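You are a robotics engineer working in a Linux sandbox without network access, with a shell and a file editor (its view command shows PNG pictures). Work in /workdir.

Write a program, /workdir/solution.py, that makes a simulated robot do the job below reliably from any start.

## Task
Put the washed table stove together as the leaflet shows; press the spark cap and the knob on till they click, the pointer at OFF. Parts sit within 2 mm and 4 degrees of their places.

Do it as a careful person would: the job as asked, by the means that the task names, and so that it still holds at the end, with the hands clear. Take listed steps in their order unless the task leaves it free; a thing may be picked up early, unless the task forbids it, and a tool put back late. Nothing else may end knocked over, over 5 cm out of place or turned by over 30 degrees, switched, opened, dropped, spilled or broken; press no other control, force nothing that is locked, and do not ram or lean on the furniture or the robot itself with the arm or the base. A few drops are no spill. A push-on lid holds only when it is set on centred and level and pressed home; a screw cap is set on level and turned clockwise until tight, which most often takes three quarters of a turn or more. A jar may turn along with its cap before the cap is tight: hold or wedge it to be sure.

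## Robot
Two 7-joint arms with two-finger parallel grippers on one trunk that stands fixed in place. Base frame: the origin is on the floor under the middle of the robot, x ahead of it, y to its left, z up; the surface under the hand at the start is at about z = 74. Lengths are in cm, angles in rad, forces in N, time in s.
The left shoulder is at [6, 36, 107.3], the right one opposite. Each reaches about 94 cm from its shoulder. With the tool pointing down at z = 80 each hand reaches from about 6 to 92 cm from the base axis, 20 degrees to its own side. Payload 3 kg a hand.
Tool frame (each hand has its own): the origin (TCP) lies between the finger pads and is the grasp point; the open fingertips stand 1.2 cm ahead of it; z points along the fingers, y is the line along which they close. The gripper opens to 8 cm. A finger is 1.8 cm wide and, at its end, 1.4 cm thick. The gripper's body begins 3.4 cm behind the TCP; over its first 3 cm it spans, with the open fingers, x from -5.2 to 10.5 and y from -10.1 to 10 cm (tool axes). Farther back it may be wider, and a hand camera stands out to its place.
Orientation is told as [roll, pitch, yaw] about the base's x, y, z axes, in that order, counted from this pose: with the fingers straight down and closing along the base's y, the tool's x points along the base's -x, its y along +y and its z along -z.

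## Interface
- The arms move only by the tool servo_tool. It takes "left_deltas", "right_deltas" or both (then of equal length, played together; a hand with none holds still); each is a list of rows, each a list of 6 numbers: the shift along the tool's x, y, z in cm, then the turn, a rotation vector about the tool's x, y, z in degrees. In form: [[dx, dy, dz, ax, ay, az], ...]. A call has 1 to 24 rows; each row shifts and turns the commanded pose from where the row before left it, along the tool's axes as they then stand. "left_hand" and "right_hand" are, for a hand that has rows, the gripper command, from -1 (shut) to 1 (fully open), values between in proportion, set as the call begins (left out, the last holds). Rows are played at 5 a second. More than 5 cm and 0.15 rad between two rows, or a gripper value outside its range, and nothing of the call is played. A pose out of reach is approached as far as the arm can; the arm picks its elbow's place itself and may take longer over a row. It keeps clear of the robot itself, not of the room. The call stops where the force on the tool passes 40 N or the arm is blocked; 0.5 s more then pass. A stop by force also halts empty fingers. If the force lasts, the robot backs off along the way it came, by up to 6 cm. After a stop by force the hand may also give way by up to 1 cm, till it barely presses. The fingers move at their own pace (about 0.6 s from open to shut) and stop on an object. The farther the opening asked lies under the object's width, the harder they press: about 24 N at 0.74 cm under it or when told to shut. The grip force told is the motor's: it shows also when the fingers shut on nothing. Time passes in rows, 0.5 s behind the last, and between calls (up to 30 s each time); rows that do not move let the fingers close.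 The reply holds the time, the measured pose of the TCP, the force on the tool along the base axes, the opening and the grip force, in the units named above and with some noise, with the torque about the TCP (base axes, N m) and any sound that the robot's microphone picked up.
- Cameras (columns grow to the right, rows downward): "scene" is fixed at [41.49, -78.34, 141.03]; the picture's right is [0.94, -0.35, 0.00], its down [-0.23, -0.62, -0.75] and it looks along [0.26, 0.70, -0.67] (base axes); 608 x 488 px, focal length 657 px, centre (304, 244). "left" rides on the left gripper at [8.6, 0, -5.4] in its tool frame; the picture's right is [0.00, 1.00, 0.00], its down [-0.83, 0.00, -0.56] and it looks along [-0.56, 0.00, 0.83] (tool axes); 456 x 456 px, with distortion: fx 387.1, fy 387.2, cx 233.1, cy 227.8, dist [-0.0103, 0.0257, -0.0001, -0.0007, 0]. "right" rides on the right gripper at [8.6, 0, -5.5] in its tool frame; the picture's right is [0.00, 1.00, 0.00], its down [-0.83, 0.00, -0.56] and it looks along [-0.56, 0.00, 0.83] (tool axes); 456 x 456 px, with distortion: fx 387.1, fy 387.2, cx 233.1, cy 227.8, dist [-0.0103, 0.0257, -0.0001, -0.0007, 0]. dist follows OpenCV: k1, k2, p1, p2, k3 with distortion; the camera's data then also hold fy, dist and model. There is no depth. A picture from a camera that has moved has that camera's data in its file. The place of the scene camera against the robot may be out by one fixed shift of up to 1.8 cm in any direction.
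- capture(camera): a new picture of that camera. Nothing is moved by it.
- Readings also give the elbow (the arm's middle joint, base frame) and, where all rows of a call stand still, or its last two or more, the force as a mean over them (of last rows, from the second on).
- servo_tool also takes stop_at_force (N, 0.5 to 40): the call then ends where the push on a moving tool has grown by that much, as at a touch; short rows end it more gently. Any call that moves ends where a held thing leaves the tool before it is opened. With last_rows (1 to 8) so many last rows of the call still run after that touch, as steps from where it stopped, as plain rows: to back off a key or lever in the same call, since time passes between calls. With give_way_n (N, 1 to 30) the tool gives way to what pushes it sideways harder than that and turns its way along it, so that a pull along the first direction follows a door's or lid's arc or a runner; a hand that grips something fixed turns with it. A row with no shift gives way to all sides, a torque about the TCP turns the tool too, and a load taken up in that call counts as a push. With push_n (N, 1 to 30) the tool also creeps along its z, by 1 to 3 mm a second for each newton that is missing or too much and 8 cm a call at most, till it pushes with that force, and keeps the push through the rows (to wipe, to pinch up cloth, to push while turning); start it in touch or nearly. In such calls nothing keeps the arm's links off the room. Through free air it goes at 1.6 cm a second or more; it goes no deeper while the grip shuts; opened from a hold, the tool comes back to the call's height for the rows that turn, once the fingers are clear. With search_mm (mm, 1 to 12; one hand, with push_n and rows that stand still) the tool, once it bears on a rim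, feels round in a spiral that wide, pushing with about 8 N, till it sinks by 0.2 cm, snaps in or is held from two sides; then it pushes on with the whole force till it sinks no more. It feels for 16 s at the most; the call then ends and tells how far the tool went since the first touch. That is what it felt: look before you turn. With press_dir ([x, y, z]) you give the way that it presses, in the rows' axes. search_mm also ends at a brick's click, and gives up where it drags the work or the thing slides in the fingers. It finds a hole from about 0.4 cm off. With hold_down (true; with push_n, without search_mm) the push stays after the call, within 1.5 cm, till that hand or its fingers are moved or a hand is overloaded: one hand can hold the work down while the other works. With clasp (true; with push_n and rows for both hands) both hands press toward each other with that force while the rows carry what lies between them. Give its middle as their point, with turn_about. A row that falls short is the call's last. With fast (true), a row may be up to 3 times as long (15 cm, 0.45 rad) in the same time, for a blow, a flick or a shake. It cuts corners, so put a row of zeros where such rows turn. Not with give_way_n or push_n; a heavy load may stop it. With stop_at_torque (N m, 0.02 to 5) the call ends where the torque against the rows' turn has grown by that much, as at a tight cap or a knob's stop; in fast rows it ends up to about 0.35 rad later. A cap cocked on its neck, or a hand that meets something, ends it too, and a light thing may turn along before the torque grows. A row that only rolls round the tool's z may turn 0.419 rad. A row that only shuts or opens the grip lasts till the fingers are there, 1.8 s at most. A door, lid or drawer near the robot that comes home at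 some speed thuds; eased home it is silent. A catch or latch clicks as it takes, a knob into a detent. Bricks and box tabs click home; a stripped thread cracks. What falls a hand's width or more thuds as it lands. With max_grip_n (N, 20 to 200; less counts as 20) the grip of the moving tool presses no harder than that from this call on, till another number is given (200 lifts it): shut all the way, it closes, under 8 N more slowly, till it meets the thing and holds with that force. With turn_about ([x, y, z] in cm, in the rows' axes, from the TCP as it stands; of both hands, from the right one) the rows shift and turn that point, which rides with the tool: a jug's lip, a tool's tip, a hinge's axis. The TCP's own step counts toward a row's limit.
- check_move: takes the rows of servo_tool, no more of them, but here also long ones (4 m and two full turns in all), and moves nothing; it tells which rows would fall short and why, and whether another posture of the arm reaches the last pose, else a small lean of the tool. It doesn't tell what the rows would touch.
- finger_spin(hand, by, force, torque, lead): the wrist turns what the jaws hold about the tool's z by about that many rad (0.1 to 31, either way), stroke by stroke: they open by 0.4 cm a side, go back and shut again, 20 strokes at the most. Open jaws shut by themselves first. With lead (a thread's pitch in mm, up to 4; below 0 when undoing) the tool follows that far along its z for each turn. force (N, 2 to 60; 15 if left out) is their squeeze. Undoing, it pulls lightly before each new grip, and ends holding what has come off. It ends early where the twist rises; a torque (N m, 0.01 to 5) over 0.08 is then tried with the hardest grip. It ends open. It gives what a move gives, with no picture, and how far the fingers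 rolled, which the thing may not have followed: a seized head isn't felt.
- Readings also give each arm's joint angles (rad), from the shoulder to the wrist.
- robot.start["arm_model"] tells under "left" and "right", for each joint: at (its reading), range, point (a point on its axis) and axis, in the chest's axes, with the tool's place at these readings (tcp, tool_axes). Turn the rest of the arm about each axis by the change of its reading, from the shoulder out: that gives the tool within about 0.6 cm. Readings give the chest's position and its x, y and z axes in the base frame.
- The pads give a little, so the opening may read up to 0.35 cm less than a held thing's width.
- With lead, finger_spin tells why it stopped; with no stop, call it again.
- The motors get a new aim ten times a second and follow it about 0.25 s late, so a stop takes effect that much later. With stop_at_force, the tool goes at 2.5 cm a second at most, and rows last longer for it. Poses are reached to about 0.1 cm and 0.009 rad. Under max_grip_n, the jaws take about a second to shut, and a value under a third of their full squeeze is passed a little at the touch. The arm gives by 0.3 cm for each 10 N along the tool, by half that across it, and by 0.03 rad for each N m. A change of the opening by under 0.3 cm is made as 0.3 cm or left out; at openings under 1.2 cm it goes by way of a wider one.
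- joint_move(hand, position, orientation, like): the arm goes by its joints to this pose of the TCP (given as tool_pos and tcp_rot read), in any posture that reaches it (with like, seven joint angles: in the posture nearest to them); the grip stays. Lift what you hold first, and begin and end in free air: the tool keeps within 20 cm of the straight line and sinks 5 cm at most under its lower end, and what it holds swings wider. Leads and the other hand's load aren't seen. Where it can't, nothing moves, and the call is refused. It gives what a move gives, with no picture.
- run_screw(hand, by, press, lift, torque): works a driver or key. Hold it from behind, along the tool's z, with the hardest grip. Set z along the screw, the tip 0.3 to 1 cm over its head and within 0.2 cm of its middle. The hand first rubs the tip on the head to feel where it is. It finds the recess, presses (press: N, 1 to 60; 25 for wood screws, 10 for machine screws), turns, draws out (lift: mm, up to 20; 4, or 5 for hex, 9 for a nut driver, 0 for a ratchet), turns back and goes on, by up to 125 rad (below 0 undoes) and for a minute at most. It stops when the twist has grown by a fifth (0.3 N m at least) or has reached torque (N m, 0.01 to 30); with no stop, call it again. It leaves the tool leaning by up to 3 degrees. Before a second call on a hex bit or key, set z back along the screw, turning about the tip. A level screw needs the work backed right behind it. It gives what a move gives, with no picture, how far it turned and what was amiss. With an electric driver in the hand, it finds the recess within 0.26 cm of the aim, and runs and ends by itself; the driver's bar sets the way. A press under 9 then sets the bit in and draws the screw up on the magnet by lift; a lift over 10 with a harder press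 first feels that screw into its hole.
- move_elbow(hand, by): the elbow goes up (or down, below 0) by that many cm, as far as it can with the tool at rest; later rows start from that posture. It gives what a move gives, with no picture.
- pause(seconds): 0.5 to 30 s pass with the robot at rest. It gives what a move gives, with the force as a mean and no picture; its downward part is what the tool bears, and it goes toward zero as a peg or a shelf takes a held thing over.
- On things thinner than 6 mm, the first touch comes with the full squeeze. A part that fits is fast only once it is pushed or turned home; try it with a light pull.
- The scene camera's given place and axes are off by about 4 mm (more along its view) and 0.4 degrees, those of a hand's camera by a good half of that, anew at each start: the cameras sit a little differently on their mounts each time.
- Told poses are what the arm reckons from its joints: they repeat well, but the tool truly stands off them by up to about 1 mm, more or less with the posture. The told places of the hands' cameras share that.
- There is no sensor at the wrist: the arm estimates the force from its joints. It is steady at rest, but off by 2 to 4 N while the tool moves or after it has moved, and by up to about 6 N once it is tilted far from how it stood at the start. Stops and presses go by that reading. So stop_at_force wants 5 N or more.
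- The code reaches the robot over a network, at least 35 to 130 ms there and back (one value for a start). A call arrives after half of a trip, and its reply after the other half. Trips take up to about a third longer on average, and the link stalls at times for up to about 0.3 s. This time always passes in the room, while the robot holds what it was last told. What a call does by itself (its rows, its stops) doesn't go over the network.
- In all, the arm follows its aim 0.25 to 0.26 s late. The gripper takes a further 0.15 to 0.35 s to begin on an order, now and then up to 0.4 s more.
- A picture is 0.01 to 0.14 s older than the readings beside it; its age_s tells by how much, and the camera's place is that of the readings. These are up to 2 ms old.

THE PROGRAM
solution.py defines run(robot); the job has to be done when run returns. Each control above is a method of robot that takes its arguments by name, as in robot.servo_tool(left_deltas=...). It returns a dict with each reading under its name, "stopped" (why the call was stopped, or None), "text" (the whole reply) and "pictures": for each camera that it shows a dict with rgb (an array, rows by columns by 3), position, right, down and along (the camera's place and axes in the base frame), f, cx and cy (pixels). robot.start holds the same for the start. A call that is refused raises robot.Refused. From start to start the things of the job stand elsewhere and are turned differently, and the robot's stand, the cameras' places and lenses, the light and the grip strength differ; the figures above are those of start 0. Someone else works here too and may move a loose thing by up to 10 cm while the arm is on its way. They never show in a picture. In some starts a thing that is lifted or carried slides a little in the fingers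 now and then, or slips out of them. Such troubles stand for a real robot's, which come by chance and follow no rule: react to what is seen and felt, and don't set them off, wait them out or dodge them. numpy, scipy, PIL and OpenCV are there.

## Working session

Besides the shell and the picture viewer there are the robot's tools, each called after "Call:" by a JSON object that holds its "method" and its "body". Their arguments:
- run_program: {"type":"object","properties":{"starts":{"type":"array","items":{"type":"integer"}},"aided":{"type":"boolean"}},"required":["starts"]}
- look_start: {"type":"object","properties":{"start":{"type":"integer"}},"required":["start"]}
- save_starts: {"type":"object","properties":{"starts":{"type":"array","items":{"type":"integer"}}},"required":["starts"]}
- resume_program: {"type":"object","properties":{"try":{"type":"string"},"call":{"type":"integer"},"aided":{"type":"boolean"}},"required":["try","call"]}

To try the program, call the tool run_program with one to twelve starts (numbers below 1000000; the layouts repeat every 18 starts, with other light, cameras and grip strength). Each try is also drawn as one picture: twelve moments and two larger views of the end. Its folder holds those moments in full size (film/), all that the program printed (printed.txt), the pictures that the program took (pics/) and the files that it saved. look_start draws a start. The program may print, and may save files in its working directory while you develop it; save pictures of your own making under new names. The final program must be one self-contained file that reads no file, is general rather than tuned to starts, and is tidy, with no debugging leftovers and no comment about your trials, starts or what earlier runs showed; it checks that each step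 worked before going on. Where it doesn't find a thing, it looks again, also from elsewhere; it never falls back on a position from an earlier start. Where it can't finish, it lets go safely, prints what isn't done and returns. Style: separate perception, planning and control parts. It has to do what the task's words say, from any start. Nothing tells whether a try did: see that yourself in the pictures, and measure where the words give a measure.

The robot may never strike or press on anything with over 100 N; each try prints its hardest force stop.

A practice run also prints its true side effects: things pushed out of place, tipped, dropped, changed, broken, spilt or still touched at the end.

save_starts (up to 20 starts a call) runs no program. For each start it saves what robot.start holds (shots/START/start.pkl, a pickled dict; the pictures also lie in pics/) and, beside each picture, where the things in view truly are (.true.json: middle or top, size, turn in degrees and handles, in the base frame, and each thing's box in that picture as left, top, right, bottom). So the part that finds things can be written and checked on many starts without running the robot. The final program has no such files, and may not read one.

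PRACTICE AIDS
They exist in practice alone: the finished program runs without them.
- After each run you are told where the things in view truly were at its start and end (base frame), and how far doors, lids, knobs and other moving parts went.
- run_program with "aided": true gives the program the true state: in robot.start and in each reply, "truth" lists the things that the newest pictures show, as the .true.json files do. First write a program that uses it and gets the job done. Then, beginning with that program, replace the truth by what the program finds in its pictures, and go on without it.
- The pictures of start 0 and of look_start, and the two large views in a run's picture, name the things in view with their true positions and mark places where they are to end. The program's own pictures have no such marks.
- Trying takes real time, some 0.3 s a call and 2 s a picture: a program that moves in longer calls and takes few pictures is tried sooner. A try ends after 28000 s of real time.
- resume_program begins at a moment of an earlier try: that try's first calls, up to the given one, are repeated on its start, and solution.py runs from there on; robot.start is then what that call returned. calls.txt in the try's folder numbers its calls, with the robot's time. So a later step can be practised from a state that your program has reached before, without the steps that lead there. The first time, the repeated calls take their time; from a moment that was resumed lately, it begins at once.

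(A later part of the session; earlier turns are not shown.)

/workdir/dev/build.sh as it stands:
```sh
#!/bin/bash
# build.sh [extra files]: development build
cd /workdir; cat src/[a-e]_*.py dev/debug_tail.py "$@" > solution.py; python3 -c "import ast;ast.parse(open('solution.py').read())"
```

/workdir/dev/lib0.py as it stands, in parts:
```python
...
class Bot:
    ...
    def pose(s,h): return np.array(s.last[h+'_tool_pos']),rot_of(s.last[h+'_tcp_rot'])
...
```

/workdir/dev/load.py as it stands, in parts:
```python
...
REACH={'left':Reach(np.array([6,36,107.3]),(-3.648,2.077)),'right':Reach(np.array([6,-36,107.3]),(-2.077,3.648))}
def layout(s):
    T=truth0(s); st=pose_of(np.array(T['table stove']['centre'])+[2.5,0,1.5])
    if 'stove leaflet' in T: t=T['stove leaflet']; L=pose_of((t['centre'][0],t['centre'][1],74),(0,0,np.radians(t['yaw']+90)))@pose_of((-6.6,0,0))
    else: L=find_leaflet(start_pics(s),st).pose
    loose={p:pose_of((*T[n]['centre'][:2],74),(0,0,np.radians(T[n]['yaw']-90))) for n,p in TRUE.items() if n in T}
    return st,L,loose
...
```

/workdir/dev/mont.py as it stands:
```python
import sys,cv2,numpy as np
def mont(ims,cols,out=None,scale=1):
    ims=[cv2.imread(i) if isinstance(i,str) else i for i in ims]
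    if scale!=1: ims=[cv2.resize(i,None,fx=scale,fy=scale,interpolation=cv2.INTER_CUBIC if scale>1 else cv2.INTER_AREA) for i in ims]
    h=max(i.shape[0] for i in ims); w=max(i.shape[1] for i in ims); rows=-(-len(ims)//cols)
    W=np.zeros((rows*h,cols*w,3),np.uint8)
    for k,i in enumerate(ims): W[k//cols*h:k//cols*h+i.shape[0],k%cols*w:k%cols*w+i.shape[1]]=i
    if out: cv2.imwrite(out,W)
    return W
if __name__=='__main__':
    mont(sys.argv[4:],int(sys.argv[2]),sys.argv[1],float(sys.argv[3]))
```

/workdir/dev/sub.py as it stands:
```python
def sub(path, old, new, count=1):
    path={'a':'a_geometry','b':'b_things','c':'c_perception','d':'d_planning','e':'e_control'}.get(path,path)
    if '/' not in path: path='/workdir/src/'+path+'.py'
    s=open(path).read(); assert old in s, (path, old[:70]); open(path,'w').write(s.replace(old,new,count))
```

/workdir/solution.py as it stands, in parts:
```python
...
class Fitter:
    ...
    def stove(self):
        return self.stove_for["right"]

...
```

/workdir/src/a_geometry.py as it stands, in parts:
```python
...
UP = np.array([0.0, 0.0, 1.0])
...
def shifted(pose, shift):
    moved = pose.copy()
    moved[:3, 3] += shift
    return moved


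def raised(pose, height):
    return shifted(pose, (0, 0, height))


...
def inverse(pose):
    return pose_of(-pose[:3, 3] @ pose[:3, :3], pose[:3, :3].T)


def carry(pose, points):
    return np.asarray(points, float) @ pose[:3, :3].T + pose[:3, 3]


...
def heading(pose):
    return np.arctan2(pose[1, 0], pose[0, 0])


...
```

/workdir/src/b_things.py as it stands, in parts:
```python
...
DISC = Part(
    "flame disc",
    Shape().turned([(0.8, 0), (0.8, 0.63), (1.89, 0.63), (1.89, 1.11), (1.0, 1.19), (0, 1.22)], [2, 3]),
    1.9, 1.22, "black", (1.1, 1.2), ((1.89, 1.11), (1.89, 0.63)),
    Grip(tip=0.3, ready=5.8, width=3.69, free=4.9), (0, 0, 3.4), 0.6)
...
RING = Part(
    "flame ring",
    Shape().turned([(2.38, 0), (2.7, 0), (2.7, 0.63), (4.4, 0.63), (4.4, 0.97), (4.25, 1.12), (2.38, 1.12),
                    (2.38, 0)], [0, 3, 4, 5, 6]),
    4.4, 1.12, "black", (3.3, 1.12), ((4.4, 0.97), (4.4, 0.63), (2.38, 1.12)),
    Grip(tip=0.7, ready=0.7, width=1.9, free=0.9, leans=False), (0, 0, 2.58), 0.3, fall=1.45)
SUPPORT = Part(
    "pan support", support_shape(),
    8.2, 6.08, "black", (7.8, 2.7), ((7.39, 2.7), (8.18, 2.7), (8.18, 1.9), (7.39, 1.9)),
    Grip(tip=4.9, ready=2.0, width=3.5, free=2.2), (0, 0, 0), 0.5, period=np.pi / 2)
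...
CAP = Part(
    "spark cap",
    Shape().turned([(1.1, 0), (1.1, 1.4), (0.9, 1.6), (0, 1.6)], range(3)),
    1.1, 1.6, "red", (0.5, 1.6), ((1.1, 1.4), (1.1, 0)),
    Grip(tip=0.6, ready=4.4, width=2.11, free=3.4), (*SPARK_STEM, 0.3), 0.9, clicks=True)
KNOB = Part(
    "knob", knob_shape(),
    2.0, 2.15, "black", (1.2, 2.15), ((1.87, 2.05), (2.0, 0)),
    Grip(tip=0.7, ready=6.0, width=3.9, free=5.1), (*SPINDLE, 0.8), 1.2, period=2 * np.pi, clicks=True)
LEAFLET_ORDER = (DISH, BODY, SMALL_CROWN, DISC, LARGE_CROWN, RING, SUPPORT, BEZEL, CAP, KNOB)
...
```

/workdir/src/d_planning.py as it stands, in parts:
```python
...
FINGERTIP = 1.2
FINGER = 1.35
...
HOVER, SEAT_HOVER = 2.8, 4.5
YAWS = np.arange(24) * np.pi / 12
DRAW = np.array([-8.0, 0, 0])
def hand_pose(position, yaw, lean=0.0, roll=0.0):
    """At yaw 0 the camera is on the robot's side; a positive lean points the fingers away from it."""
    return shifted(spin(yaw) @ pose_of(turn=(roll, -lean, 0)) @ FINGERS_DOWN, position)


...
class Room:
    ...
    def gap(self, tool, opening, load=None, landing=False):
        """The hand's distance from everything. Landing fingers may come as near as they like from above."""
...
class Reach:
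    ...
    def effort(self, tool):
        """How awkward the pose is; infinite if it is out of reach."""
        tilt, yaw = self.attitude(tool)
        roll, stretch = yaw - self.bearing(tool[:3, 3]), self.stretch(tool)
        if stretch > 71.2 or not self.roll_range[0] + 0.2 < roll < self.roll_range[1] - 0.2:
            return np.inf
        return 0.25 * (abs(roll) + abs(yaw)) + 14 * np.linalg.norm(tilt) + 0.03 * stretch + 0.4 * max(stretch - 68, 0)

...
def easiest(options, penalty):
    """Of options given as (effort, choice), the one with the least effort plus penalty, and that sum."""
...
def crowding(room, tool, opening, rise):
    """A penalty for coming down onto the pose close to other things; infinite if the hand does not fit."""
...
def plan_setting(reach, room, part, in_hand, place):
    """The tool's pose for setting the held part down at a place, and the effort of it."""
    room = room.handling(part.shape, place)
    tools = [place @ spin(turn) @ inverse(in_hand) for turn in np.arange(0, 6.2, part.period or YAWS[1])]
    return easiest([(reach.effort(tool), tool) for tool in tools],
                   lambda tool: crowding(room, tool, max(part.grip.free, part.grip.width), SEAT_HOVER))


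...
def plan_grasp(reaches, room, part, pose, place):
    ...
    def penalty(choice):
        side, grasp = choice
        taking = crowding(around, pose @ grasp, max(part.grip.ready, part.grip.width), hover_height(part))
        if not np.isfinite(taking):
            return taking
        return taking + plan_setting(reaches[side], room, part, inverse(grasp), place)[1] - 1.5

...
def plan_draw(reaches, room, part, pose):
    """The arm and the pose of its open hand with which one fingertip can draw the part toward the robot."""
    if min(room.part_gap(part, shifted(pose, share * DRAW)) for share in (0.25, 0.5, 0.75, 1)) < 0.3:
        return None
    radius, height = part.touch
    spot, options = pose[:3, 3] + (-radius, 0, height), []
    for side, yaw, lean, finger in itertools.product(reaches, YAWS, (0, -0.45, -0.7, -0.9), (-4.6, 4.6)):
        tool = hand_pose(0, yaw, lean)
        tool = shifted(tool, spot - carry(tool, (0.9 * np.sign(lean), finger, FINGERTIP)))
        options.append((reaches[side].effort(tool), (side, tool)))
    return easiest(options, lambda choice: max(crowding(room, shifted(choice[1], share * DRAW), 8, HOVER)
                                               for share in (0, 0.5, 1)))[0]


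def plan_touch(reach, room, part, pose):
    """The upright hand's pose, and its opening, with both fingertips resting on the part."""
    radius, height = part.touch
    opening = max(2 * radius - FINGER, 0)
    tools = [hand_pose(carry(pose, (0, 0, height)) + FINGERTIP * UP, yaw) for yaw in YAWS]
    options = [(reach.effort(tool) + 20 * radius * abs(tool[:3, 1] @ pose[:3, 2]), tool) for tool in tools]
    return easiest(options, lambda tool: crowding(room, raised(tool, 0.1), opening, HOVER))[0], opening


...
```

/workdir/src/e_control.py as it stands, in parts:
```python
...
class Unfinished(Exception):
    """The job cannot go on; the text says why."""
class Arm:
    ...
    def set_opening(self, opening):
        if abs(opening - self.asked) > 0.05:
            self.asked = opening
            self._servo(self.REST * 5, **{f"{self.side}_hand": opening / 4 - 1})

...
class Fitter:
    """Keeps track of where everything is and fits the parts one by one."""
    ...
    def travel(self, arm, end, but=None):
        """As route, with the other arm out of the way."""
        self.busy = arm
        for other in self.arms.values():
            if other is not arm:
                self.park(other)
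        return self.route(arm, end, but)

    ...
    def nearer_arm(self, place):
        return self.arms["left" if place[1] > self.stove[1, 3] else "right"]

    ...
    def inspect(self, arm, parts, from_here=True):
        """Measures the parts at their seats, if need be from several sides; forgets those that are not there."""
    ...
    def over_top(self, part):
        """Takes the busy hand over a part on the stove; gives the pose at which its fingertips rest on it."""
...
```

```bash
cd /workdir && cat src/e_control.py
```

```text
# ======================================================================================
# Control
# ======================================================================================

OFF_CENTRE = 0.125  # a part farther than this off the burner's axis is slid back
OFF_TURN = 0.04     # a part turned by more than this is set on anew


class Unfinished(Exception):
    """The job cannot go on; the text says why."""


class Arm:
    """One arm with its gripper and camera."""
    GUARD = {"stop_at_force": 7}
    REST = [[0.0] * 6]

    def __init__(self, robot, side):
        self.robot, self.side = robot, side
        start, model = robot.start, robot.start["arm_model"][side]
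        shoulder = np.array(start["chest position"]) + np.array(model["point"][0]) @ np.array(start["chest axes"])
        handedness = -np.sign(np.dot(model["axis"][-1], model["tool_axes"][2]))
        self.reach = Reach(shoulder, tuple(sorted(handedness * np.array(model["range"][-1]))))
        self.clicks = 0
        self._read(start)
        self.aim, self.asked = self.pose, self.opening
        self.mount = inverse(self.pose) @ camera_pose(start["pictures"][side])
        self.mount_error = np.eye(4)
        self.stove_error = np.eye(4)  # how far off this arm reckons the stove
        self.load = None              # the part in the hand and its pose in the tool's frame

    def _read(self, reply):
        turn = Rotation.from_euler("xyz", reply[f"{self.side}_tcp_rot"]).as_matrix()
        self.pose = pose_of(reply[f"{self.side}_tool_pos"], turn) @ FINGERS_DOWN
        self.opening = reply[f"{self.side}_grip_width"]
        self.clicks += any(word in line for line in reply["text"].splitlines() if line.startswith("heard")
                           for word in ("snap", "click"))

    def _servo(self, rows, **options):
        """Plays the rows; tells whether the tool followed them to their end."""
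        for first in range(0, len(rows), 24):
            reply = self.robot.servo_tool(**{f"{self.side}_deltas": rows[first:first + 24]}, **options)
            self._read(reply)
            if reply["stopped"]:
                break
        else:
            if is_near(self.pose, self.aim, 1.0, 0.05):
                return True
        self.aim = self.pose
        return False

    def picture(self, data=None):
        data = data or self.robot.capture(camera=self.side)["pictures"][self.side]
        return Picture(data, camera_pose(data) @ inverse(self.mount), self.opening, self.mount_error)

    def follow(self, waypoints, stride=2.5, **options):
        """Moves the aim through the waypoints, with a halt at each so that no corner is cut."""
        rows = []
        for waypoint in waypoints:
            if np.abs(waypoint - self.aim).max() < 1e-3:
                continue
            rows += self.REST * bool(rows)
            for pose in self.reach.steps(self.aim, waypoint, stride):
                step, self.aim = inverse(self.aim) @ pose, pose
                rows.append([*step[:3, 3].tolist(), *np.degrees(turn_between(np.eye(4), step)).tolist()])
        return self._servo(rows, **options)

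    def aim_for(self, target, share=1.0):
        """The aim that makes up for that share of how far the tool stands off the target."""
        return nudged(self.aim, share * np.concatenate([target[:3, 3] - self.pose[:3, 3], turn_between(self.pose, target)]))

    def settle(self, target):
        """Comes as near to the target as the joints' friction allows, backing off a little for each new try."""
        for tolerance in np.linspace(0.03, 0.065, 7):
            miss = target[:3, 3] - self.pose[:3, 3]
            if np.hypot(*miss[:2]) < tolerance and is_near(self.pose, target, 0.15, 0.008):
                break
            aim = self.aim_for(target, 0.8)
            if not self.follow([shifted(aim, (0.2, 0.2, 0.3)), aim], 0.5, **self.GUARD):
                return False
        return True

    def lower(self, target, entry, exactly=False):
        """Comes down onto the target, lined up before the last stretch; tells whether it got there."""
        above = raised(target, entry + 0.3)
        if all(self.follow([self.aim_for(raised(above, height))], 0.5, **self.GUARD) for height in (0.5, 0)) \
                and (not exactly or self.settle(above)):
            self.follow([raised(self.aim, target[2, 3] - self.pose[2, 3])], 0.3, **self.GUARD)
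        return is_near(self.pose, target, 0.25, 0.05)

    def rise(self, height):
        return self.follow([raised(self.aim, height)], 1.2)

    def set_opening(self, opening):
        if abs(opening - self.asked) > 0.05:
            self.asked = opening
            self._servo(self.REST * 5, **{f"{self.side}_hand": opening / 4 - 1})

    def push_down(self, force):
        self._servo(self.REST * 8, push_n=force)
        self.aim = self.pose

    def slide(self, touch, shift):
        """Bears lightly on what lies under the fingertips at that pose and slides it along."""
        if not self.lower(raised(touch, 0.4), 0):
            return
        self.follow([raised(self.aim, -0.9)], 0.1, stop_at_force=6)
        self.follow([raised(self.aim, -0.15)], 0.1)
        goal = self.pose[:3, 3] + shift
        for _ in range(4):
            miss = (goal - self.pose[:3, 3]) * (1, 1, 0)
            if np.linalg.norm(miss) < 0.045 or not self.follow([shifted(self.aim, miss)], 0.5):
                break


class Fitter:
    """Keeps track of where everything is and fits the parts one by one."""

    def __init__(self, robot):
        self.robot = robot
        self.arms = {side: Arm(robot, side) for side in ("left", "right")}
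        self.reaches = {side: arm.reach for side, arm in self.arms.items()}
        self.busy = self.arms["left"]
        self.stove = self.leaflet = None
        self.loose = {}    # poses in the base frame
        self.fitted = {}   # poses in the stove's frame, of parts on or close to their seats
        self.cleared = {}  # the poses on the table from which parts were taken
        self.clicked = set()

    # ----- what is known

    @property
    def floor(self):
        return self.stove[2, 3] - PLATE_HEIGHT

    def on_stove(self, but=None):
        return [(part.shape, pose) for part, pose in self.fitted.items() if part is not but]

    def things(self, but=None):
        return [(STOVE, self.stove), (LEAFLET, self.leaflet),
                *[(shape, self.stove @ pose) for shape, pose in self.on_stove(but)],
                *[(part.shape, pose) for part, pose in self.loose.items() if part is not but]]

    def room(self, but=None):
        front = pose_of(self.leaflet[:3, 3])
        return Room(self.floor, front[0, 3] + WALL, self.things(but) + [(SILL, front)])

    def release_pose(self, part):
        """Where in the stove's frame the part is to be let go: on the axis, as far as the part below allows."""
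        pose = raised(part.home, part.fall + 0.1 * part.clicks)
        if part in RESTS_ON:
            astray = self.fitted[RESTS_ON[part]][:2, 3]
            pose[:2, 3] = astray - (0 if part.fall else np.clip(astray, -0.04, 0.04))
        return pose

    def faults(self, part):
        """What is amiss with the part, as far as the last pictures of it show."""
        if part not in self.fitted:
            return {"not fitted"}
        pose = self.fitted[part]
        found = {"perched": is_perched(part, pose),
                 "turned": part.period and abs(wrapped(heading(pose) - heading(part.home), part.period)) > OFF_TURN,
                 "off centre": part in (DISC, RING) and RING in self.fitted and np.hypot(*pose[:2, 3]) > OFF_CENTRE,
                 "not clicked": part.clicks and part not in self.clicked}
        return {fault for fault in found if found[fault]}

    # ----- getting about

    def route(self, arm, end, but=None):
        """Takes the hand to the pose by a free way; tells whether it got there."""
        way = plan_route(arm.reach, self.room(but), arm.aim, end, arm.opening, arm.load)
        if way and arm.follow(way[0]) and arm.follow(way[1], 1.0, **arm.GUARD):
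            return True
        note("route failed", arm.side, bool(way), arm.pose[:3, 3], end[:3, 3])
        arm.follow([shifted(arm.aim, (-1, 0, 3))], 1.0, **arm.GUARD)
        return False

    def park(self, arm):
        rest = hand_pose((38, 1.25 * arm.reach.shoulder[1], 102), 0)
        if not any(is_near(arm.aim, rest, 1, 0.1) or self.route(arm, rest) for _ in range(4)):
            raise Unfinished(f"the {arm.side} hand finds no free way back")

    def travel(self, arm, end, but=None):
        """As route, with the other arm out of the way."""
        self.busy = arm
        for other in self.arms.values():
            if other is not arm:
                self.park(other)
        return self.route(arm, end, but)

    def look(self, arm, target, distance, attitudes=None):
        """A picture of the target, or None if the arm cannot get a view of it."""
        yaw = arm.reach.bearing(target) / 2
        attitudes = attitudes or [(yaw + turn, lean) for lean in (0, 0.25, 0.5) for turn in (0, 0.6, -0.6)]
        tool = plan_view(arm.reach, self.room(), np.asarray(target, float), distance, attitudes, arm.load)
        if not arm.load:
            arm.set_opening(8)
        return arm.picture() if tool is not None and self.travel(arm, tool) else None

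    def nearer_arm(self, place):
        return self.arms["left" if place[1] > self.stove[1, 3] else "right"]

    # ----- finding things

    def survey(self):
        """Finds the stove, the leaflet and the parts, and how each camera sits on its hand."""
        pictures = [arm.picture(self.robot.start["pictures"][side]) for side, arm in self.arms.items()]
        found = find_stove(pictures, TABLE + PLATE_HEIGHT)
        for side, y in (("left", 18), ("right", -18), ("left", 8), ("right", -8), ("left", 40), ("right", -40)):
            if found and found.backing > 0.55 and found.count > 180:
                break
            arm, other = self.arms[side], self.arms["right" if side == "left" else "left"]
            other.follow([hand_pose((38, 1.25 * other.reach.shoulder[1], 108), 0)])
            arm.follow([hand_pose((45, y, 108), 0)])
            pictures.append(arm.picture())
            found = find_stove(pictures[-1:], TABLE + PLATE_HEIGHT)
        else:
            raise Unfinished("the stove is not to be seen")
        self.stove = raised(found.pose, TABLE + PLATE_HEIGHT - found.pose[2, 3])
        self.leaflet = find_leaflet(pictures, self.stove).pose
        wide, stoves = [], []
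        for arm in self.arms.values():
            self.stove = self.calibrate(arm)
            stoves.append(self.stove)
            side = np.sign(arm.reach.shoulder[1])
            wide += [self.look(arm, carry(self.stove, (x, side * y, -PLATE_HEIGHT)), 42) for x, y in ((9, 20), (-7, 26))]
        for arm, stove in zip(self.arms.values(), stoves):
            arm.stove_error = inverse(self.stove) @ stove
        wide = [picture for picture in wide if picture]
        leaflet = find_leaflet(wide, self.stove)
        note("leaflet", leaflet.pose[:3, 3], heading(leaflet.pose), leaflet.backing)
        self.leaflet = leaflet.pose
        self.loose = find_parts(LEAFLET_ORDER, wide, self.floor, self.things(), {})

    def calibrate(self, arm):
        """Works out from several views how the camera sits on the hand; gives the stove's pose."""
        yaw, pictures = arm.reach.bearing(self.stove[:3, 3]) / 2, []
        for x, y, distance, turn, lean, roll in ((-5, 0, 27, 0, 0, 0), (-3, -4, 17, 1.1, 0, 0), (1, 0, 18, 0, 0.35, 0),
                                                 (-3, 4, 17, -1.1, 0, 0), (-9, 0, 20, 0, -0.15, 0.3)):
            attitudes = [(yaw + share * turn, lean + extra, share * roll) for extra in (0, 0.15) for share in (1, 0.6)]
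            pictures.append(self.look(arm, carry(self.stove, (x, y, 0)), distance, attitudes))
        pictures = [picture for picture in pictures if picture]
        if len(pictures) > 2:
            found, arm.mount_error = calibrate(pictures, self.stove)
            note("calibrated", arm.side, found.pose[:3, 3], turn_between(np.eye(4), found.pose), found.backing,
                 arm.mount_error[:3, 3], turn_between(np.eye(4), arm.mount_error), len(pictures))
            if found.backing > BORNE_OUT:
                return found.pose
        raise Unfinished("the stove cannot be made out from near by")

    def search(self, part, near):
        """Looks for the part all over the table, nearest places first."""
        spots = [carry(self.stove, (x, y, -PLATE_HEIGHT)) for x in (-12, 2, 16) for y in (-32, -17, 0, 17, 34)]
        for spot in sorted(spots, key=lambda spot: np.linalg.norm((spot - near)[:2])):
            picture = self.look(self.nearer_arm(spot), spot, 36)
            if picture and self.spot(part, picture):
                return
        raise Unfinished(f"the {part.name} is not to be found")

    def spot(self, part, picture):
        """Notes where the picture shows the part, on the table or on the stove's plate; tells whether it does."""
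        for floor in (self.floor, self.floor + PLATE_HEIGHT):
            found = find_parts([part], [picture], floor, self.things(), self.loose)
            if found and (floor == self.floor) != over_stove(inverse(self.stove) @ found[part]):
                self.loose.update(found)
                note("spotted", part.name, found[part][:3, 3])
                return True
        return False

    def stove_in(self, arm, picture, extra=()):
        """The stove's pose as this near picture shows it; None if it is not where it was."""
        stove = self.stove @ arm.stove_error
        found = sight_stove(picture.within(stove), self.on_stove() + [(shape, inverse(stove) @ pose) for shape, pose in extra])
        note("stove", found.pose[:3, 3], heading(found.pose), found.backing, found.count)
        if found.count < 60:
            return stove
        return stove @ found.pose if found.backing > 0.33 else None

    def find_stove_again(self, arm):
        for x in (-4, -10, 2):
            picture = self.look(arm, carry(self.stove, (x, 0, 0)), 32)
            found = picture and find_stove([picture], self.stove[2, 3])
            if found and found.backing > 0.35:
                pose = fit(STOVE, raised(found.pose, self.stove[2, 3] - found.pose[2, 3]), [picture], SLIDING).pose
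                self.stove = pose @ inverse(arm.stove_error)
                note("stove again", self.stove[:3, 3], heading(self.stove), found.backing)
                return
        raise Unfinished("the stove is not to be found again")

    def measure(self, arm, picture, parts):
        """Notes how the parts lie at their seats; tells whether the picture shows them all."""
        stove = self.stove_in(arm, picture, [(part.shape, self.stove @ part.home) for part in parts])
        if stove is None:
            return False
        view, seen = picture.within(stove), True
        for part in parts:
            pose = sight_seated(part, view, [(STOVE, np.eye(4))] + self.on_stove(part))
            if pose is None:
                seen = False
            else:
                self.fitted[part] = pose
        return seen

    def inspect(self, arm, parts, from_here=True):
        """Measures the parts at their seats, if need be from several sides; forgets those that are not there."""
        if from_here and self.measure(arm, arm.picture(), parts):
            return
        target = carry(self.stove, np.mean([part.seat for part in parts], axis=0))
        yaw = arm.reach.bearing(target) / 2
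        for turn in (0, 0.9, -0.9):
            picture = self.look(arm, target, 19, [(yaw + turn, lean) for lean in (0, -0.15, 0.2)])
            if picture and self.measure(arm, picture, parts):
                return
        self.find_stove_again(arm)
        picture = self.look(arm, carry(self.stove, parts[0].seat), 19)
        for part in parts:
            if not (picture and self.measure(arm, picture, [part])):
                self.fitted.pop(part, None)

    # ----- handling parts

    def hover(self, arm, part, tool):
        """Goes to the pose over a loose part; gives the part's pose as seen from there, or None."""
        pose = self.loose[part]
        self.travel(arm, tool)
        picture = arm.picture()
        seen = sight_standing(part, pose, picture, self.things(part))
        if seen is None:
            del self.loose[part]
            self.spot(part, picture)
            return None
        self.loose[part] = seen
        return seen if is_near(arm.pose, tool, 1, 0.05) and is_near(seen, pose, 1.0, 0.15) else None

    def take(self, arm, part, grasp):
        """Picks the part up; tells whether the picture then shows it in the hand."""
        grip, pose = part.grip, self.loose[part]
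        arm.set_opening(grip.ready)
        seen = self.hover(arm, part, raised(pose @ grasp, hover_height(part)))
        if seen is None:
            return False
        tool = (seen if part is SUPPORT else shifted(pose, seen[:3, 3] - pose[:3, 3])) @ grasp
        if arm.lower(tool, part.height - grip.tip):
            arm.set_opening(grip.hold)
            note("grip", part.name, arm.pose[:3, 3] - tool[:3, 3], arm.opening)
            if grip.holds_at(arm.opening):
                in_hand = inverse(arm.pose) @ seen
                in_hand[1, 3] = inverse(grasp)[1, 3]
                arm.load = (part, in_hand)
                if seen[2, 3] < self.floor + 0.5:
                    self.cleared[part] = seen
                del self.loose[part]
                arm.rise(2.5)
                return self.sight_load(arm, arm.picture())
            arm.set_opening(grip.ready)
        arm.follow([raised(tool, hover_height(part))], 1.2)
        return False

    def sight_load(self, arm, picture):
        """Notes how the part lies in the hand; tells whether it is seen there."""
        part, in_hand = arm.load
        if not part.grip.holds_at(arm.opening) and abs(arm.opening - part.grip.hold) < 0.15:
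            arm.load = None
            note("lost", part.name, arm.pose[:3, 3], arm.opening)
            return False
        seen = sight_held(part, in_hand, picture)
        arm.load = (part, in_hand if seen is None else seen)
        return seen is not None

    def put_on_seat(self, arm):
        """Carries the held part over its seat, lowers it and lets go; tells whether that worked."""
        for _ in range(6):
            part, in_hand = arm.load
            tool, _ = plan_setting(arm.reach, self.room(), part, in_hand, self.stove @ self.release_pose(part))
            if tool is None:
                return False
            arrived = self.travel(arm, raised(tool, SEAT_HOVER - part.fall))
            picture = arm.picture()
            if not self.sight_load(arm, picture):
                return False
            stove = self.stove_in(arm, picture, [(part.shape, picture.tool @ arm.load[1])])
            if stove is None:
                self.find_stove_again(arm)
            elif arrived and is_near(arm.load[1], in_hand, 0.3, 0.05):
                tool = lined_up(tool, arm.load[1], stove @ self.release_pose(part), part.period)
                arrived = arm.lower(tool, part.entry, exactly=True)
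                note("set", part.name, arrived, arm.pose[:3, 3] - tool[:3, 3], turn_between(tool, arm.pose))
                if arrived:
                    self.let_go(arm)
                    self.fitted[part] = part.home
                    return True
                arm.follow([raised(tool, SEAT_HOVER - part.fall)], 1.2)
        return False

    def let_go(self, arm):
        arm.set_opening(arm.load[0].grip.free)
        arm.load = None
        arm.rise(SEAT_HOVER)

    def put_back(self, arm):
        """Sets the held part down where it, or another part, stood on the table."""
        part, in_hand = arm.load
        room = self.room()
        places = sorted(self.cleared.values(), key=lambda place: -min(room.part_gap(part, raised(place, 0.3)), 3))
        for place in places:
            tool, _ = plan_setting(arm.reach, room, part, in_hand, place)
            if tool is not None and self.travel(arm, raised(tool, SEAT_HOVER)):
                arm.follow([raised(tool, -0.3)], 0.3, **arm.GUARD)
                pose = arm.pose @ in_hand
                self.loose[part] = pose_of((*pose[:2, 3], self.floor), (0, 0, heading(pose)))
                self.let_go(arm)
                return
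        raise Unfinished(f"there is no place to set the {part.name} down")

    def draw_nearer(self, part):
        """Draws a part that no hand can get around toward the robot with one fingertip."""
        pose = self.loose[part]
        choice = plan_draw(self.reaches, self.room(part), part, pose)
        if choice is None:
            raise Unfinished(f"no hand can get at the {part.name}")
        arm, tool = self.arms[choice[0]], choice[1]
        note("draw", part.name, arm.side, arm.reach.attitude(tool))
        arm.set_opening(8)
        seen = self.hover(arm, part, raised(tool, HOVER))
        if seen is not None:
            tool = shifted(tool, seen[:3, 3] - pose[:3, 3])
            arm.slide(tool, DRAW)
            self.loose[part] = shifted(seen, (arm.pose - tool)[:3, 3] * (1, 1, 0))
            arm.rise(HOVER)

    def bring(self, part):
        """Takes the loose part to its seat."""
        choice = plan_grasp(self.reaches, self.room(part), part, self.loose[part], self.stove @ self.release_pose(part))
        if choice is None:
            self.draw_nearer(part)
            return
        arm = self.arms[choice[0]]
        note("plan", part.name, arm.side, arm.reach.attitude(self.loose[part] @ choice[1]))
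        if self.take(arm, part, choice[1]):
            clicks = arm.clicks
            if self.put_on_seat(arm):
                if part.clicks and arm.clicks > clicks:
                    self.clicked.add(part)
                self.inspect(arm, [part, DISC] if part is RING else [part])
        if arm.load:
            self.put_back(arm)

    def over_top(self, part):
        """Takes the busy hand over a part on the stove; gives the pose at which its fingertips rest on it."""
        arm = self.busy
        tool, opening = plan_touch(arm.reach, self.room(part), part, self.stove @ self.fitted[part])
        if tool is None:
            raise Unfinished(f"the fingers cannot get at the {part.name}")
        arm.set_opening(opening)
        if not self.travel(arm, raised(tool, HOVER)):
            raise Unfinished(f"the hand cannot get over the {part.name}")
        return self.stove @ arm.stove_error @ inverse(self.stove) @ tool

    def ease_in(self, part):
        """Slides the part toward the burner's axis: a little past it if it has yet to drop into its seat."""
        astray = self.fitted[part][:3, 3] * (1, 1, 0)
        shift = -astray - 0.1 * unit(astray) * is_perched(part, self.fitted[part])
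        touch, arm = self.over_top(part), self.busy
        arm.slide(touch, self.stove[:3, :3] @ shift)
        note("eased", part.name, shift, arm.pose[:3, 3] - touch[:3, 3])
        arm.rise(SEAT_HOVER)
        self.inspect(arm, [RING, DISC] if RING in self.fitted else [part])

    def press(self, part):
        """Presses the part on with the shut fingertips until it clicks."""
        touch, arm = self.over_top(part), self.busy
        clicks = arm.clicks
        arm.lower(touch, 0.2)
        for force in (22, 30, 30):
            if arm.clicks == clicks:
                arm.push_down(force)
                note("push", force, arm.pose[:3, 3] - touch[:3, 3], arm.clicks > clicks)
        if arm.clicks > clicks:
            self.clicked.add(part)
        arm.rise(SEAT_HOVER)
        self.inspect(arm, [part])

    def fit_part(self, part):
        """Works on the part until the pictures show no fault in it."""
        for _ in range(12):
            faults = self.faults(part)
            note("faults", part.name, faults)
            if not faults:
                return
            missing = [other for other in LEAFLET_ORDER if other not in self.loose and other not in self.fitted]
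            if missing:
                self.search(missing[0], self.busy.pose[:3, 3])
            elif part in self.loose:
                self.bring(part)
            elif faults == {"off centre"} or part.fall:
                self.ease_in(part)
            elif faults == {"not clicked"}:
                self.press(part)
            else:
                self.loose[part] = self.stove @ self.fitted.pop(part)
        raise Unfinished(f"the {part.name} does not go home")

    def assemble(self):
        self.survey()
        for part in LEAFLET_ORDER:
            self.fit_part(part)
            if part is RING:
                self.fit_part(DISC)
        self.inspect(self.busy, [SUPPORT, RING, DISC], from_here=False)
        for part in LEAFLET_ORDER:
            self.fit_part(part)

    def leave(self):
        """Sets down what is held and takes both hands clear."""
        for arm in self.arms.values():
            if arm.load:
                self.put_back(arm)
        if self.leaflet is not None:
            for arm in self.arms.values():
                self.park(arm)


def run(robot):
    fitter = Fitter(robot)
    for stage in (fitter.assemble, fitter.leave):
        try:
            stage()
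        except (Unfinished, robot.Refused) as reason:
            print("Stopped:", reason)
    undone = [f"{part.name} ({', '.join(sorted(fitter.faults(part)))})" for part in LEAFLET_ORDER if fitter.faults(part)]
    print("Not done: " + "; ".join(undone) if undone else "The stove is put together.")
```

```bash
cd /workdir && cat dev/load.py dev/u2.py dev/sub.py dev/debug_tail.py; ls dev runs shots
```

```text
import sys,pickle,json,time,glob
sys.path.insert(0,'/workdir/dev')
from mont import mont
for f in sorted(glob.glob('/workdir/src/[a-e]_*.py')): exec(compile(open(f).read(),f,'exec'))
np.set_printoptions(precision=2,suppress=True,linewidth=170)
TRUE={'blue spill dish':DISH,'burner body':BODY,'small brass crown':SMALL_CROWN,'small flame disc':DISC,'large brass crown':LARGE_CROWN,'black flame ring':RING,'pan support':SUPPORT,'chrome bezel':BEZEL,'red spark cap':CAP,'stove knob':KNOB}
def tool_of(rep,h): return pose_of(rep[h+'_tool_pos'],Rotation.from_euler('xyz',rep[h+'_tcp_rot']).as_matrix()@np.diag([-1.,1,-1]))
def truth0(s):
    d={}
    for c in ['scene','left','right']:
        for t in json.load(open(f'/workdir/shots/{s%18}/pics/000_{c}.true.json'))['things']: d[t['name']]=t
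    return d
def start_pics(s):
    st=pickle.load(open(f'/workdir/shots/{s}/start.pkl','rb'))
    return [Picture(st['pictures'][h],tool_of(st,h),8,np.eye(4)) for h in('left','right')]
def rgb_of(p): return np.clip(np.exp(p.tones)-25,0,255)
def draw(p,items,size=456,crop=False,gamma=0.7):
    im=(255*(rgb_of(p)/255.)**gamma).astype(np.uint8)[:,:,::-1].copy(); U=[]
    im=(im*(0.6+0.4*p.open_view[...,None])).astype(np.uint8)
    for it in items:
        shape,pose=it[:2]; oth=it[2] if len(it)>2 else ()
        for _,pts,px,n,off,cl in edge_matches(shape,pose,[p],oth,3): U+=[(u,(abs(o)<1)&(c>0.2)) for u,o,c in zip(px,off,cl)]
    c=np.array([228,228.]); s=size/456
    if crop and U:
        q=np.array([u for u,_ in U]); lo=q.min(0)-10; hi=q.max(0)+10; c=(lo+hi)/2; s=size/(hi-lo).max()
    M=np.array([[-s,0,size/2+s*c[0]],[0,-s,size/2+s*c[1]]]); im=cv2.warpAffine(im,M,(size,size),flags=cv2.INTER_CUBIC)
    for u,g in U: cv2.circle(im,tuple(np.round((M[:,:2]@u+M[:,2])*16).astype(int)),12,(0,255,0) if g else (0,0,255),-1,cv2.LINE_AA,4)
    return im
def note(*w): print(*[round(float(x),3) if isinstance(x,(float,np.floating)) else x for x in w])
def pic(run,n):
    run='*_start%d'%run if isinstance(run,int) else run+'*'
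    d=pickle.load(open(sorted(glob.glob(f'/workdir/runs/{run}'))[-1]+f'/p{n:03d}.pkl','rb')); data=dict(d['data'],rgb=cv2.imdecode(d['png'],1))
    p=Picture(data,d['tool'],d['opening'],d['mount']); p.truth=d['truth']; p.side=d['side']; return p
REACH={'left':Reach(np.array([6,36,107.3]),(-3.648,2.077)),'right':Reach(np.array([6,-36,107.3]),(-2.077,3.648))}
def layout(s):
    T=truth0(s); st=pose_of(np.array(T['table stove']['centre'])+[2.5,0,1.5])
    if 'stove leaflet' in T: t=T['stove leaflet']; L=pose_of((t['centre'][0],t['centre'][1],74),(0,0,np.radians(t['yaw']+90)))@pose_of((-6.6,0,0))
    else: L=find_leaflet(start_pics(s),st).pose
    loose={p:pose_of((*T[n]['centre'][:2],74),(0,0,np.radians(T[n]['yaw']-90))) for n,p in TRUE.items() if n in T}
    return st,L,loose
_cal=pickle.load(open('/workdir/dev/cal0.pkl','rb'))
_st0=pickle.load(open('/workdir/shots/0/start.pkl','rb'))
def oldpic(path,h,opening=8):
    d=pickle.load(open('/workdir/runs/'+path+'.pkl','rb'))['pic']; m=inverse(tool_of(_st0,h))@camera_pose(_st0['pictures'][h])
    c=np.array([_cal[h[0]+str(i)] for i in range(6)])
    return Picture(d,camera_pose(d)@inverse(m),opening,pose_of(c[:3],c[3:]))
def refine_shape(make,params,groups,steps=(0.03,0.015,0.007),sweeps=3,sig=0.5):
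    """groups: list of [pose, pictures, freedom, others]; coordinate ascent on the mean edge strength along the model"""
    for g in groups:
        for p in g[1]:
            if not hasattr(p,'G'):
                t=cv2.GaussianBlur(np.sqrt(np.exp(p.tones)),(0,0),sig); p.G=(cv2.Scharr(t,-1,1,0,scale=1/16),cv2.Scharr(t,-1,0,1,scale=1/16))
    def cost(q):
        sh=make(q); tot=0; n=0
        for pose,pics,fr,oth in groups:
            for _,pts,px,nm,off,cl in edge_matches(sh,pose,pics,oth,2.5):
                tot+=(cl/(1+(off/0.7)**2)).sum(); n+=len(cl)
        return tot/n
    for st in steps:
        for it in range(sweeps):
            for g in groups: g[0]=fit(make(params),g[0],g[1],g[2],g[3],(3,2,1.5)).pose
            best=cost(params)
            for k in params:
                for d in(-1,1):
                    q=dict(params); q[k]+=d*st; c=cost(q)
                    if c>best: best,params=c,q; break
    print({k:round(v,3) for k,v in params.items()},round(best,3)); return params
from load import *
def hp(R): return hand_pose((38,1.25*R.shoulder[1],102),0)
for s in map(int,sys.argv[1:]):
    st,L,loose=layout(s); F=Fitter.__new__(Fitter); F.stove=st; F.leaflet=L; F.loose=loose; F.fitted={}; t=time.time(); out=[]
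    for p in LEAFLET_ORDER:
        if p in loose:
            seat=st@F.release_pose(p); tag=''
            for k in range(3):
                c=plan_grasp(REACH,F.room(p),p,loose[p],seat)
                if c: break
                d=plan_draw(REACH,F.room(p),p,loose[p])
                if d is None: break
                R=REACH[d[0]]; tl,yw=R.attitude(d[1]); tag+=f"[DRAW {d[0][0]}{np.degrees(yw):.0f}/{np.degrees(np.linalg.norm(tl)):.0f} g{F.room(p).gap(d[1],8):.1f} {R.stretch(d[1]):.1f} {bool(plan_route(R,F.room(),hp(R),raised(d[1],HOVER),8))}]"; loose[p]=shifted(loose[p],DRAW)
            if c is None: out.append(tag+'NONE')
            else:
                R=REACH[c[0]]; tool=loose[p]@c[1]; tl,yw=R.attitude(tool); put,_=plan_setting(R,F.room(p),p,inverse(c[1]),seat)
                r1=plan_route(R,F.room(),hp(R),raised(tool,hover_height(p)),p.grip.ready)
                r2=plan_route(R,F.room(p),raised(tool,2.5),raised(put,SEAT_HOVER-p.fall),p.grip.width,(p,inverse(c[1])))
                out.append(tag+f"{c[0][0]}{np.degrees(yw):.0f}/{np.degrees(np.linalg.norm(tl)):.0f}>{np.degrees(R.attitude(put)[1]):.0f}"+('' if r1 else '!1')+('' if r2 else '!2'))
            loose.pop(p)
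        F.fitted[p]=p.home
    out+=[str(all(plan_touch(REACH[h],F.room(p),p,st@p.home)[0] is not None for h in REACH for p in (DISC,RING,CAP,KNOB)))]
    print(s,' | '.join(out),round(time.time()-t,1),flush=True)
def sub(path, old, new, count=1):
    path={'a':'a_geometry','b':'b_things','c':'c_perception','d':'d_planning','e':'e_control'}.get(path,path)
    if '/' not in path: path='/workdir/src/'+path+'.py'
    s=open(path).read(); assert old in s, (path, old[:70]); open(path,'w').write(s.replace(old,new,count))


# ---- development only
import pickle as _pickle, time as _time, traceback as _tb
np.set_printoptions(precision=3, suppress=True, linewidth=200)
_state = dict(n=0, truth={}, t=0, log=[], calls=0)
def note(*words):
    with open('notes.txt', 'a') as f:
        print(f"[{_state['t']:.0f}s c{_state['calls']} p{_state['n'] - 1}]", *[round(float(w), 3) if isinstance(w, (float, np.floating)) else w for w in words], file=f)
_picture = Arm.picture
def _saving_picture(self, data=None):
    if data is None:
        rep = self.robot.capture(camera=self.side); data = rep["pictures"][self.side]; _state['calls'] += 1
        for t in rep.get("truth", []): _state['truth'][t['name']] = t
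    p = _picture(self, data)
    ok, png = cv2.imencode('.png', data['rgb'])
    _pickle.dump(dict(data={k: v for k, v in data.items() if k != 'rgb'}, png=png, tool=p.tool, opening=self.opening, mount=self.mount_error, side=self.side, truth=dict(_state['truth'])), open(f"p{_state['n']:03d}.pkl", 'wb'))
    _state['n'] += 1
    return p
Arm.picture = _saving_picture
_read0 = Arm._read
def _read1(self, reply):
    _read0(self, reply); _state['t'] = reply['time_s']; _state['calls'] += reply is not self.robot.start
    for t in reply.get("truth", []): _state['truth'][t['name']] = t
    _state['log'].append(dict(t=reply['time_s'], call=_state['calls'], side=self.side, pose=self.pose, opening=self.opening, force=reply[self.side + '_ft_force'], grip=reply[self.side + '_grasp_force'], joints=reply.get(self.side + '_joint angles'), truth={t['name']: t for t in reply.get('truth', [])}))
    heard = [l for l in reply['text'].splitlines() if 'heard' in l]
    if reply.get('stopped') or heard: note('  reply', self.side, self.pose[:3, 3], reply[self.side + '_ft_force'], self.opening, (reply.get('stopped') or '')[:160], heard)
Arm._read = _read1
_run0 = run
def run(robot):
    try: _run0(robot)
    except Exception: print(_tb.format_exc()[-900:])
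    _pickle.dump(_state['log'], open('log.pkl', 'wb'))
dev:
build.sh
cal0.pkl
debug_tail.py
e1.py
e2.py
e3.py
e4.py
e5.py
e6.py
e7.py
leaf.png
lib0.py
lib1.py
load.py
m1.png
m2.png
m3.png
mont.py
scenes0.png
scenes1.png
scenes2.png
sub.py
t1.py
t2.py
t3.py
t4.py
t5.py
tab.py
u1.py
u2.py
u3.py
u4.py
v1.py
v2.py
vis0.py
w1.py
w2.py
x1.py

runs:
002_start0
003_start0
004_start0
005_start0
006_start0
007_start0
008_start0
009_start0
010_start0
011_start1
012_start18
012_start20
012_start21
012_start22
012_start23
012_start24
013_start12
014_start12
015_start11
016_start11
017_start13
018_start8

shots:
0
1
10
11
12
13
14
15
16
17
2
3
4
5
6
7
8
9
```

View /workdir/start0/pics/000_scene.png

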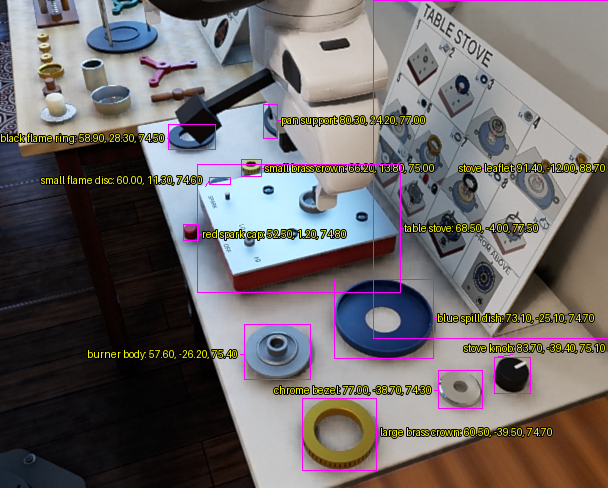

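```bash
cd /workdir/dev && cat > u5.py <<'E'
from load import *
s=11
st,L,loose=layout(s); F=Fitter.__new__(Fitter); F.stove=st; F.leaflet=L; F.loose={KNOB:loose[KNOB]}; F.fitted={p:p.home for p in LEAFLET_ORDER[:-1]}
print(st[:3,3],L[:3,3],heading(L),loose[KNOB][:3,3])
for p in loose: print(p.name,loose[p][:3,3])
room=F.room(KNOB); part=KNOB; pose=loose[KNOB]
print('wall',room.wall)
radius,height=part.touch; spot=pose[:3,3]+(-radius,0,height)
for side in REACH:
  for yaw in YAWS:
    for lean in (0,-0.45,-0.6,-0.7,-0.8,-0.9,-1.0):
      for finger in(-4.6,4.6):
        tool=hand_pose(0,yaw,lean); tool=shifted(tool,spot-carry(tool,(0.9*np.sign(lean),finger,FINGERTIP)))
        e=REACH[side].effort(tool)
        if np.isfinite(e):
            g=[room.gap(raised(shifted(tool,sh*DRAW),h),8,landing=True) for sh in(0,.5,1) for h in(0,1.4,2.8)]
            if min(g[0::3])>0: print(side,round(np.degrees(yaw)),lean,finger,round(e,1),np.array(g))
E
python3 u5.py
```

```text
[71.  6. 79.] [83.9  -0.58 74.  ] -0.017453292519943295 [ 93.6 -28.5  74. ]
spill dish [ 73.8 -14.5  74. ]
burner body [ 58.8 -12.   74. ]
small crown [65.2 30.3 74. ]
flame disc [52.6 21.6 74. ]
large crown [ 61.1 -28.4  74. ]
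flame ring [59.8 40.4 74. ]
pan support [78.9 31.4 74. ]
bezel [ 76.7 -32.4  74. ]
spark cap [60.7 22.4 74. ]
knob [ 93.6 -28.5  74. ]
wall 96.80100521196782
right 180 -0.9 -4.6 17.0 [1.08 0.99 0.   1.27 1.27 1.26 2.2  2.68 3.03]
right 180 -1.0 -4.6 18.4 [1.27 1.26 0.9  1.28 1.27 1.26 1.5  2.9  3.39]
```

```bash
cd /workdir/dev && cat > p1.py <<'E'
from sub import sub
sub('d','(0, -0.45, -0.7, -0.9), (-4.6, 4.6)','(0, -0.45, -0.7, -0.85, -1.0), (-4.6, 4.6)')
sub('d','''def plan_touch(reach, room, part, pose):
    """The upright hand's pose, and its opening, with both fingertips resting on the part."""
    radius, height = part.touch
    opening = max(2 * radius - FINGER, 0)
    tools = [hand_pose(carry(pose, (0, 0, height)) + FINGERTIP * UP, yaw) for yaw in YAWS]
    options = [(reach.effort(tool) + 20 * radius * abs(tool[:3, 1] @ pose[:3, 2]), tool) for tool in tools]
    return easiest(options, lambda tool: crowding(room, raised(tool, 0.1), opening, HOVER))[0], opening
''','''def plan_touch(reaches, nearby, room, part, pose):
    """The arm, best the one nearby, and the upright hand's pose and opening with both fingertips on the part."""
    radius, height = part.touch
    opening = max(2 * radius - FINGER, 0)
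    tools = [hand_pose(carry(pose, (0, 0, height)) + FINGERTIP * UP, yaw) for yaw in YAWS]
    options = [(reaches[side].effort(tool) + (side != nearby) + 20 * radius * abs(tool[:3, 1] @ pose[:3, 2]),
                (side, tool, opening)) for side in reaches for tool in tools]
    return easiest(options, lambda choice: crowding(room, raised(choice[1], 0.1), opening, HOVER))[0]
''')
sub('d','return taking + plan_setting(reaches[side], room, part, inverse(grasp), place)[1] - 1.5','return taking + 1.5 * plan_setting(reaches[side], room, part, inverse(grasp), place)[1] - 1.5')
sub('e','''        """Takes the busy hand over a part on the stove; gives the pose at which its fingertips rest on it."""
        arm = self.busy
        tool, opening = plan_touch(arm.reach, self.room(part), part, self.stove @ self.fitted[part])
        if tool is None:
            raise Unfinished(f"the fingers cannot get at the {part.name}")
        arm.set_opening(opening)
        if not self.travel(arm, raised(tool, HOVER)):
            raise Unfinished(f"the hand cannot get over the {part.name}")
        return self.stove @ arm.stove_error @ inverse(self.stove) @ tool
''','''        """Takes a hand over a part on the stove; gives its arm and the pose at which its fingertips rest on it."""
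        choice = plan_touch(self.reaches, self.busy.side, self.room(part), part, self.stove @ self.fitted[part])
        if choice is None:
            raise Unfinished(f"the fingers cannot get at the {part.name}")
        side, tool, opening = choice
        arm = self.arms[side]
        arm.set_opening(opening)
        if not self.travel(arm, raised(tool, HOVER)):
            raise Unfinished(f"the hand cannot get over the {part.name}")
        return arm, self.stove @ arm.stove_error @ inverse(self.stove) @ tool
''')
sub('e','        touch, arm = self.over_top(part), self.busy\n','        arm, touch = self.over_top(part)\n',2)
sub('e','''        return self.arms["left" if place[1] > self.stove[1, 3] else "right"]''','''        return min(self.arms.values(), key=lambda arm: np.linalg.norm(arm.reach.shoulder - place))''')
sub('e','self.inspect(self.busy, [SUPPORT, RING, DISC], from_here=False)','self.inspect(self.nearer_arm(self.stove[:3, 3]), [SUPPORT, RING, DISC], from_here=False)')
sub('/workdir/dev/u2.py','all(plan_touch(REACH[h],F.room(p),p,st@p.home)[0] is not None for h in REACH for p in (DISC,RING,CAP,KNOB))','all(plan_touch(REACH,"left",F.room(p),p,st@p.home) is not None for p in (DISC,RING,CAP,KNOB))')
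E
python3 p1.py; (python3 u2.py 0 1 2 3 4 5 6 7 8 > /tmp/a.txt &  python3 u2.py 9 10 11 12 13 14 15 16 17 > /tmp/b.txt; wait); cat /tmp/a.txt /tmp/b.txt
```

```text
0 r-6/0>-0 | r1/0>-0 | l-100/0>-0 | l-85/0>0 | r3/0>15 | l-2/0>-30 | l-48/0>-45 | r-7/0>30 | l2/7>-45 | r24/0>195 | True 11.0
1 r9/0>-0 | l-57/0>-15 | l-77/0>-0 | l6/0>-0 | r8/0>-0 | l-4/0>-15 | l-36/0>-45 | r13/0>30 | l-97/0>-45 | r-1/0>150 | True 10.6
2 r-5/0>-0 | r3/0>-0 | l-86/0>0 | l-64/0>0 | r-9/0>15 | l-10/0>-30 | l25/0>-45 | r17/7>45 | l1/0>-45 | r72/0>-30 | True 8.4
3 r3/0>-0 | l-57/0>-15 | l-106/0>0 | l74/0>-0 | r2/0>15 | l8/0>-15 | l-31/14>-45 | r1/0>30 | l-69/0>-45 | r-81/0>30 | True 10.3
4 r-0/0>-0 | r37/0>15 | l15/0>0 | l-95/0>0 | r1/0>0 | l-1/0>0 | l-45/0>-45 | r-9/0>30 | l-7/0>-45 | r86/0>30 | True 10.1
5 r1/0>-0 | l-47/0>-15 | l51/0>-0 | l-34/0>-0 | r11/0>-0 | l7/0>-15 | l40/0>-45 | r11/0>30 | l-3/0>-45 | r46/0>30 | True 8.9
6 r8/0>-0 | r7/0>15 | l-101/0>-0 | l-48/0>-0 | r6/0>15 | l2/0>-30 | l31/0>-45 | r-9/0>30 | l4/0>-45 | r172/0>-0 | True 10.2
7 r-1/0>-0 | l-39/0>-15 | l53/0>-0 | l-3/0>-0 | r1/0>15 | l-2/0>-15 | l20/0>-45 | r-0/0>30 | l-58/0>-45 | r186/0>45 | True 11.3
8 l-33/0>-30 | l-55/0>-15 | l-6/0>-0 | l-34/0>-0 | r7/0>15 | l14/0>-15 | l-40/0>-45 | r1/0>30 | l7/0>-45 | r35/0>30 | True 9.5
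9 r8/0>-0 | r6/0>-0 | l-71/0>-0 | l-30/0>-0 | r10/0>15 | l-0/0>-15 | l-34/0>-45 | r-1/0>30 | l-6/0>-45 | [DRAW r-15/0 g1.6 65.3 True]r-18/0>150 | True 11.1
10 r0/0>-0 | l-58/0>-15 | l-22/0>-0 | l9/0>-0 | r1/0>15 | l35/0>-15 | l-43/0>-45 | r-1/0>30 | l5/0>-45 | r107/0>-30 | True 8.9
11 r4/0>-0 | l-37/0>-15 | l-10/0>-0 | l-29/0>0 | r11/0>15 | l-5/0>-15 | l39/0>-45 | r-6/0>30 | l-92/0>-45 | [DRAW r180/57 g1.3 69.9 True]r23/7>45 | True 10.8
12 r7/0>-0 | l-51/0>-15 | l-48/0>-0 | l-84/0>-0 | r9/0>15 | l2/0>-15 | l12/0>-45 | r10/0>30 | [DRAW r180/57 g1.5 60.3 True]r20/0>30 | True 11.3
13 r-1/0>-0 | l-49/0>-15 | l-45/0>-0 | l-71/0>-0 | r13/0>-0 | l9/0>-15 | l-11/0>-45 | r-1/0>30 | l6/0>-45 | [DRAW r-90/49 g1.3 62.6 True]r2/0>45 | True 11.0
14 r-1/0>-0 | r18/0>-0 | l-43/0>-0 | l-101/0>-0 | r5/0>15 | l-5/0>-15 | l35/7>-45 | r2/0>30 | l-71/0>-45 | r-62/0>30 | True 9.9
15 r3/0>-0 | r11/0>-0 | l33/0>-0 | l-60/0>-0 | r-6/0>15 | l1/0>-30 | l-11/0>-45 | r3/0>30 | l-0/0>-45 | r85/0>-30 | True 9.7
16 r-2/0>-0 | r29/0>15 | l45/0>-0 | l-50/0>-0 | r3/0>15 | l2/0>-15 | l-5/0>-45 | r2/0>30 | l-6/0>-45 | [DRAW r135/26 g0.6 64.1 True]r25/0>30 | True 10.4
17 r1/0>-0 | l-37/0>-15 | l-94/0>-0 | l-22/0>-0 | l-35/0>-15 | l5/0>-15 | l-42/21>-45 | r12/0>30 | l-71/0>-45 | r41/0>135 | True 10.6
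```

```bash
cd /workdir && bash dev/build.sh && wc -l solution.py
```

```text
1602 solution.py
```

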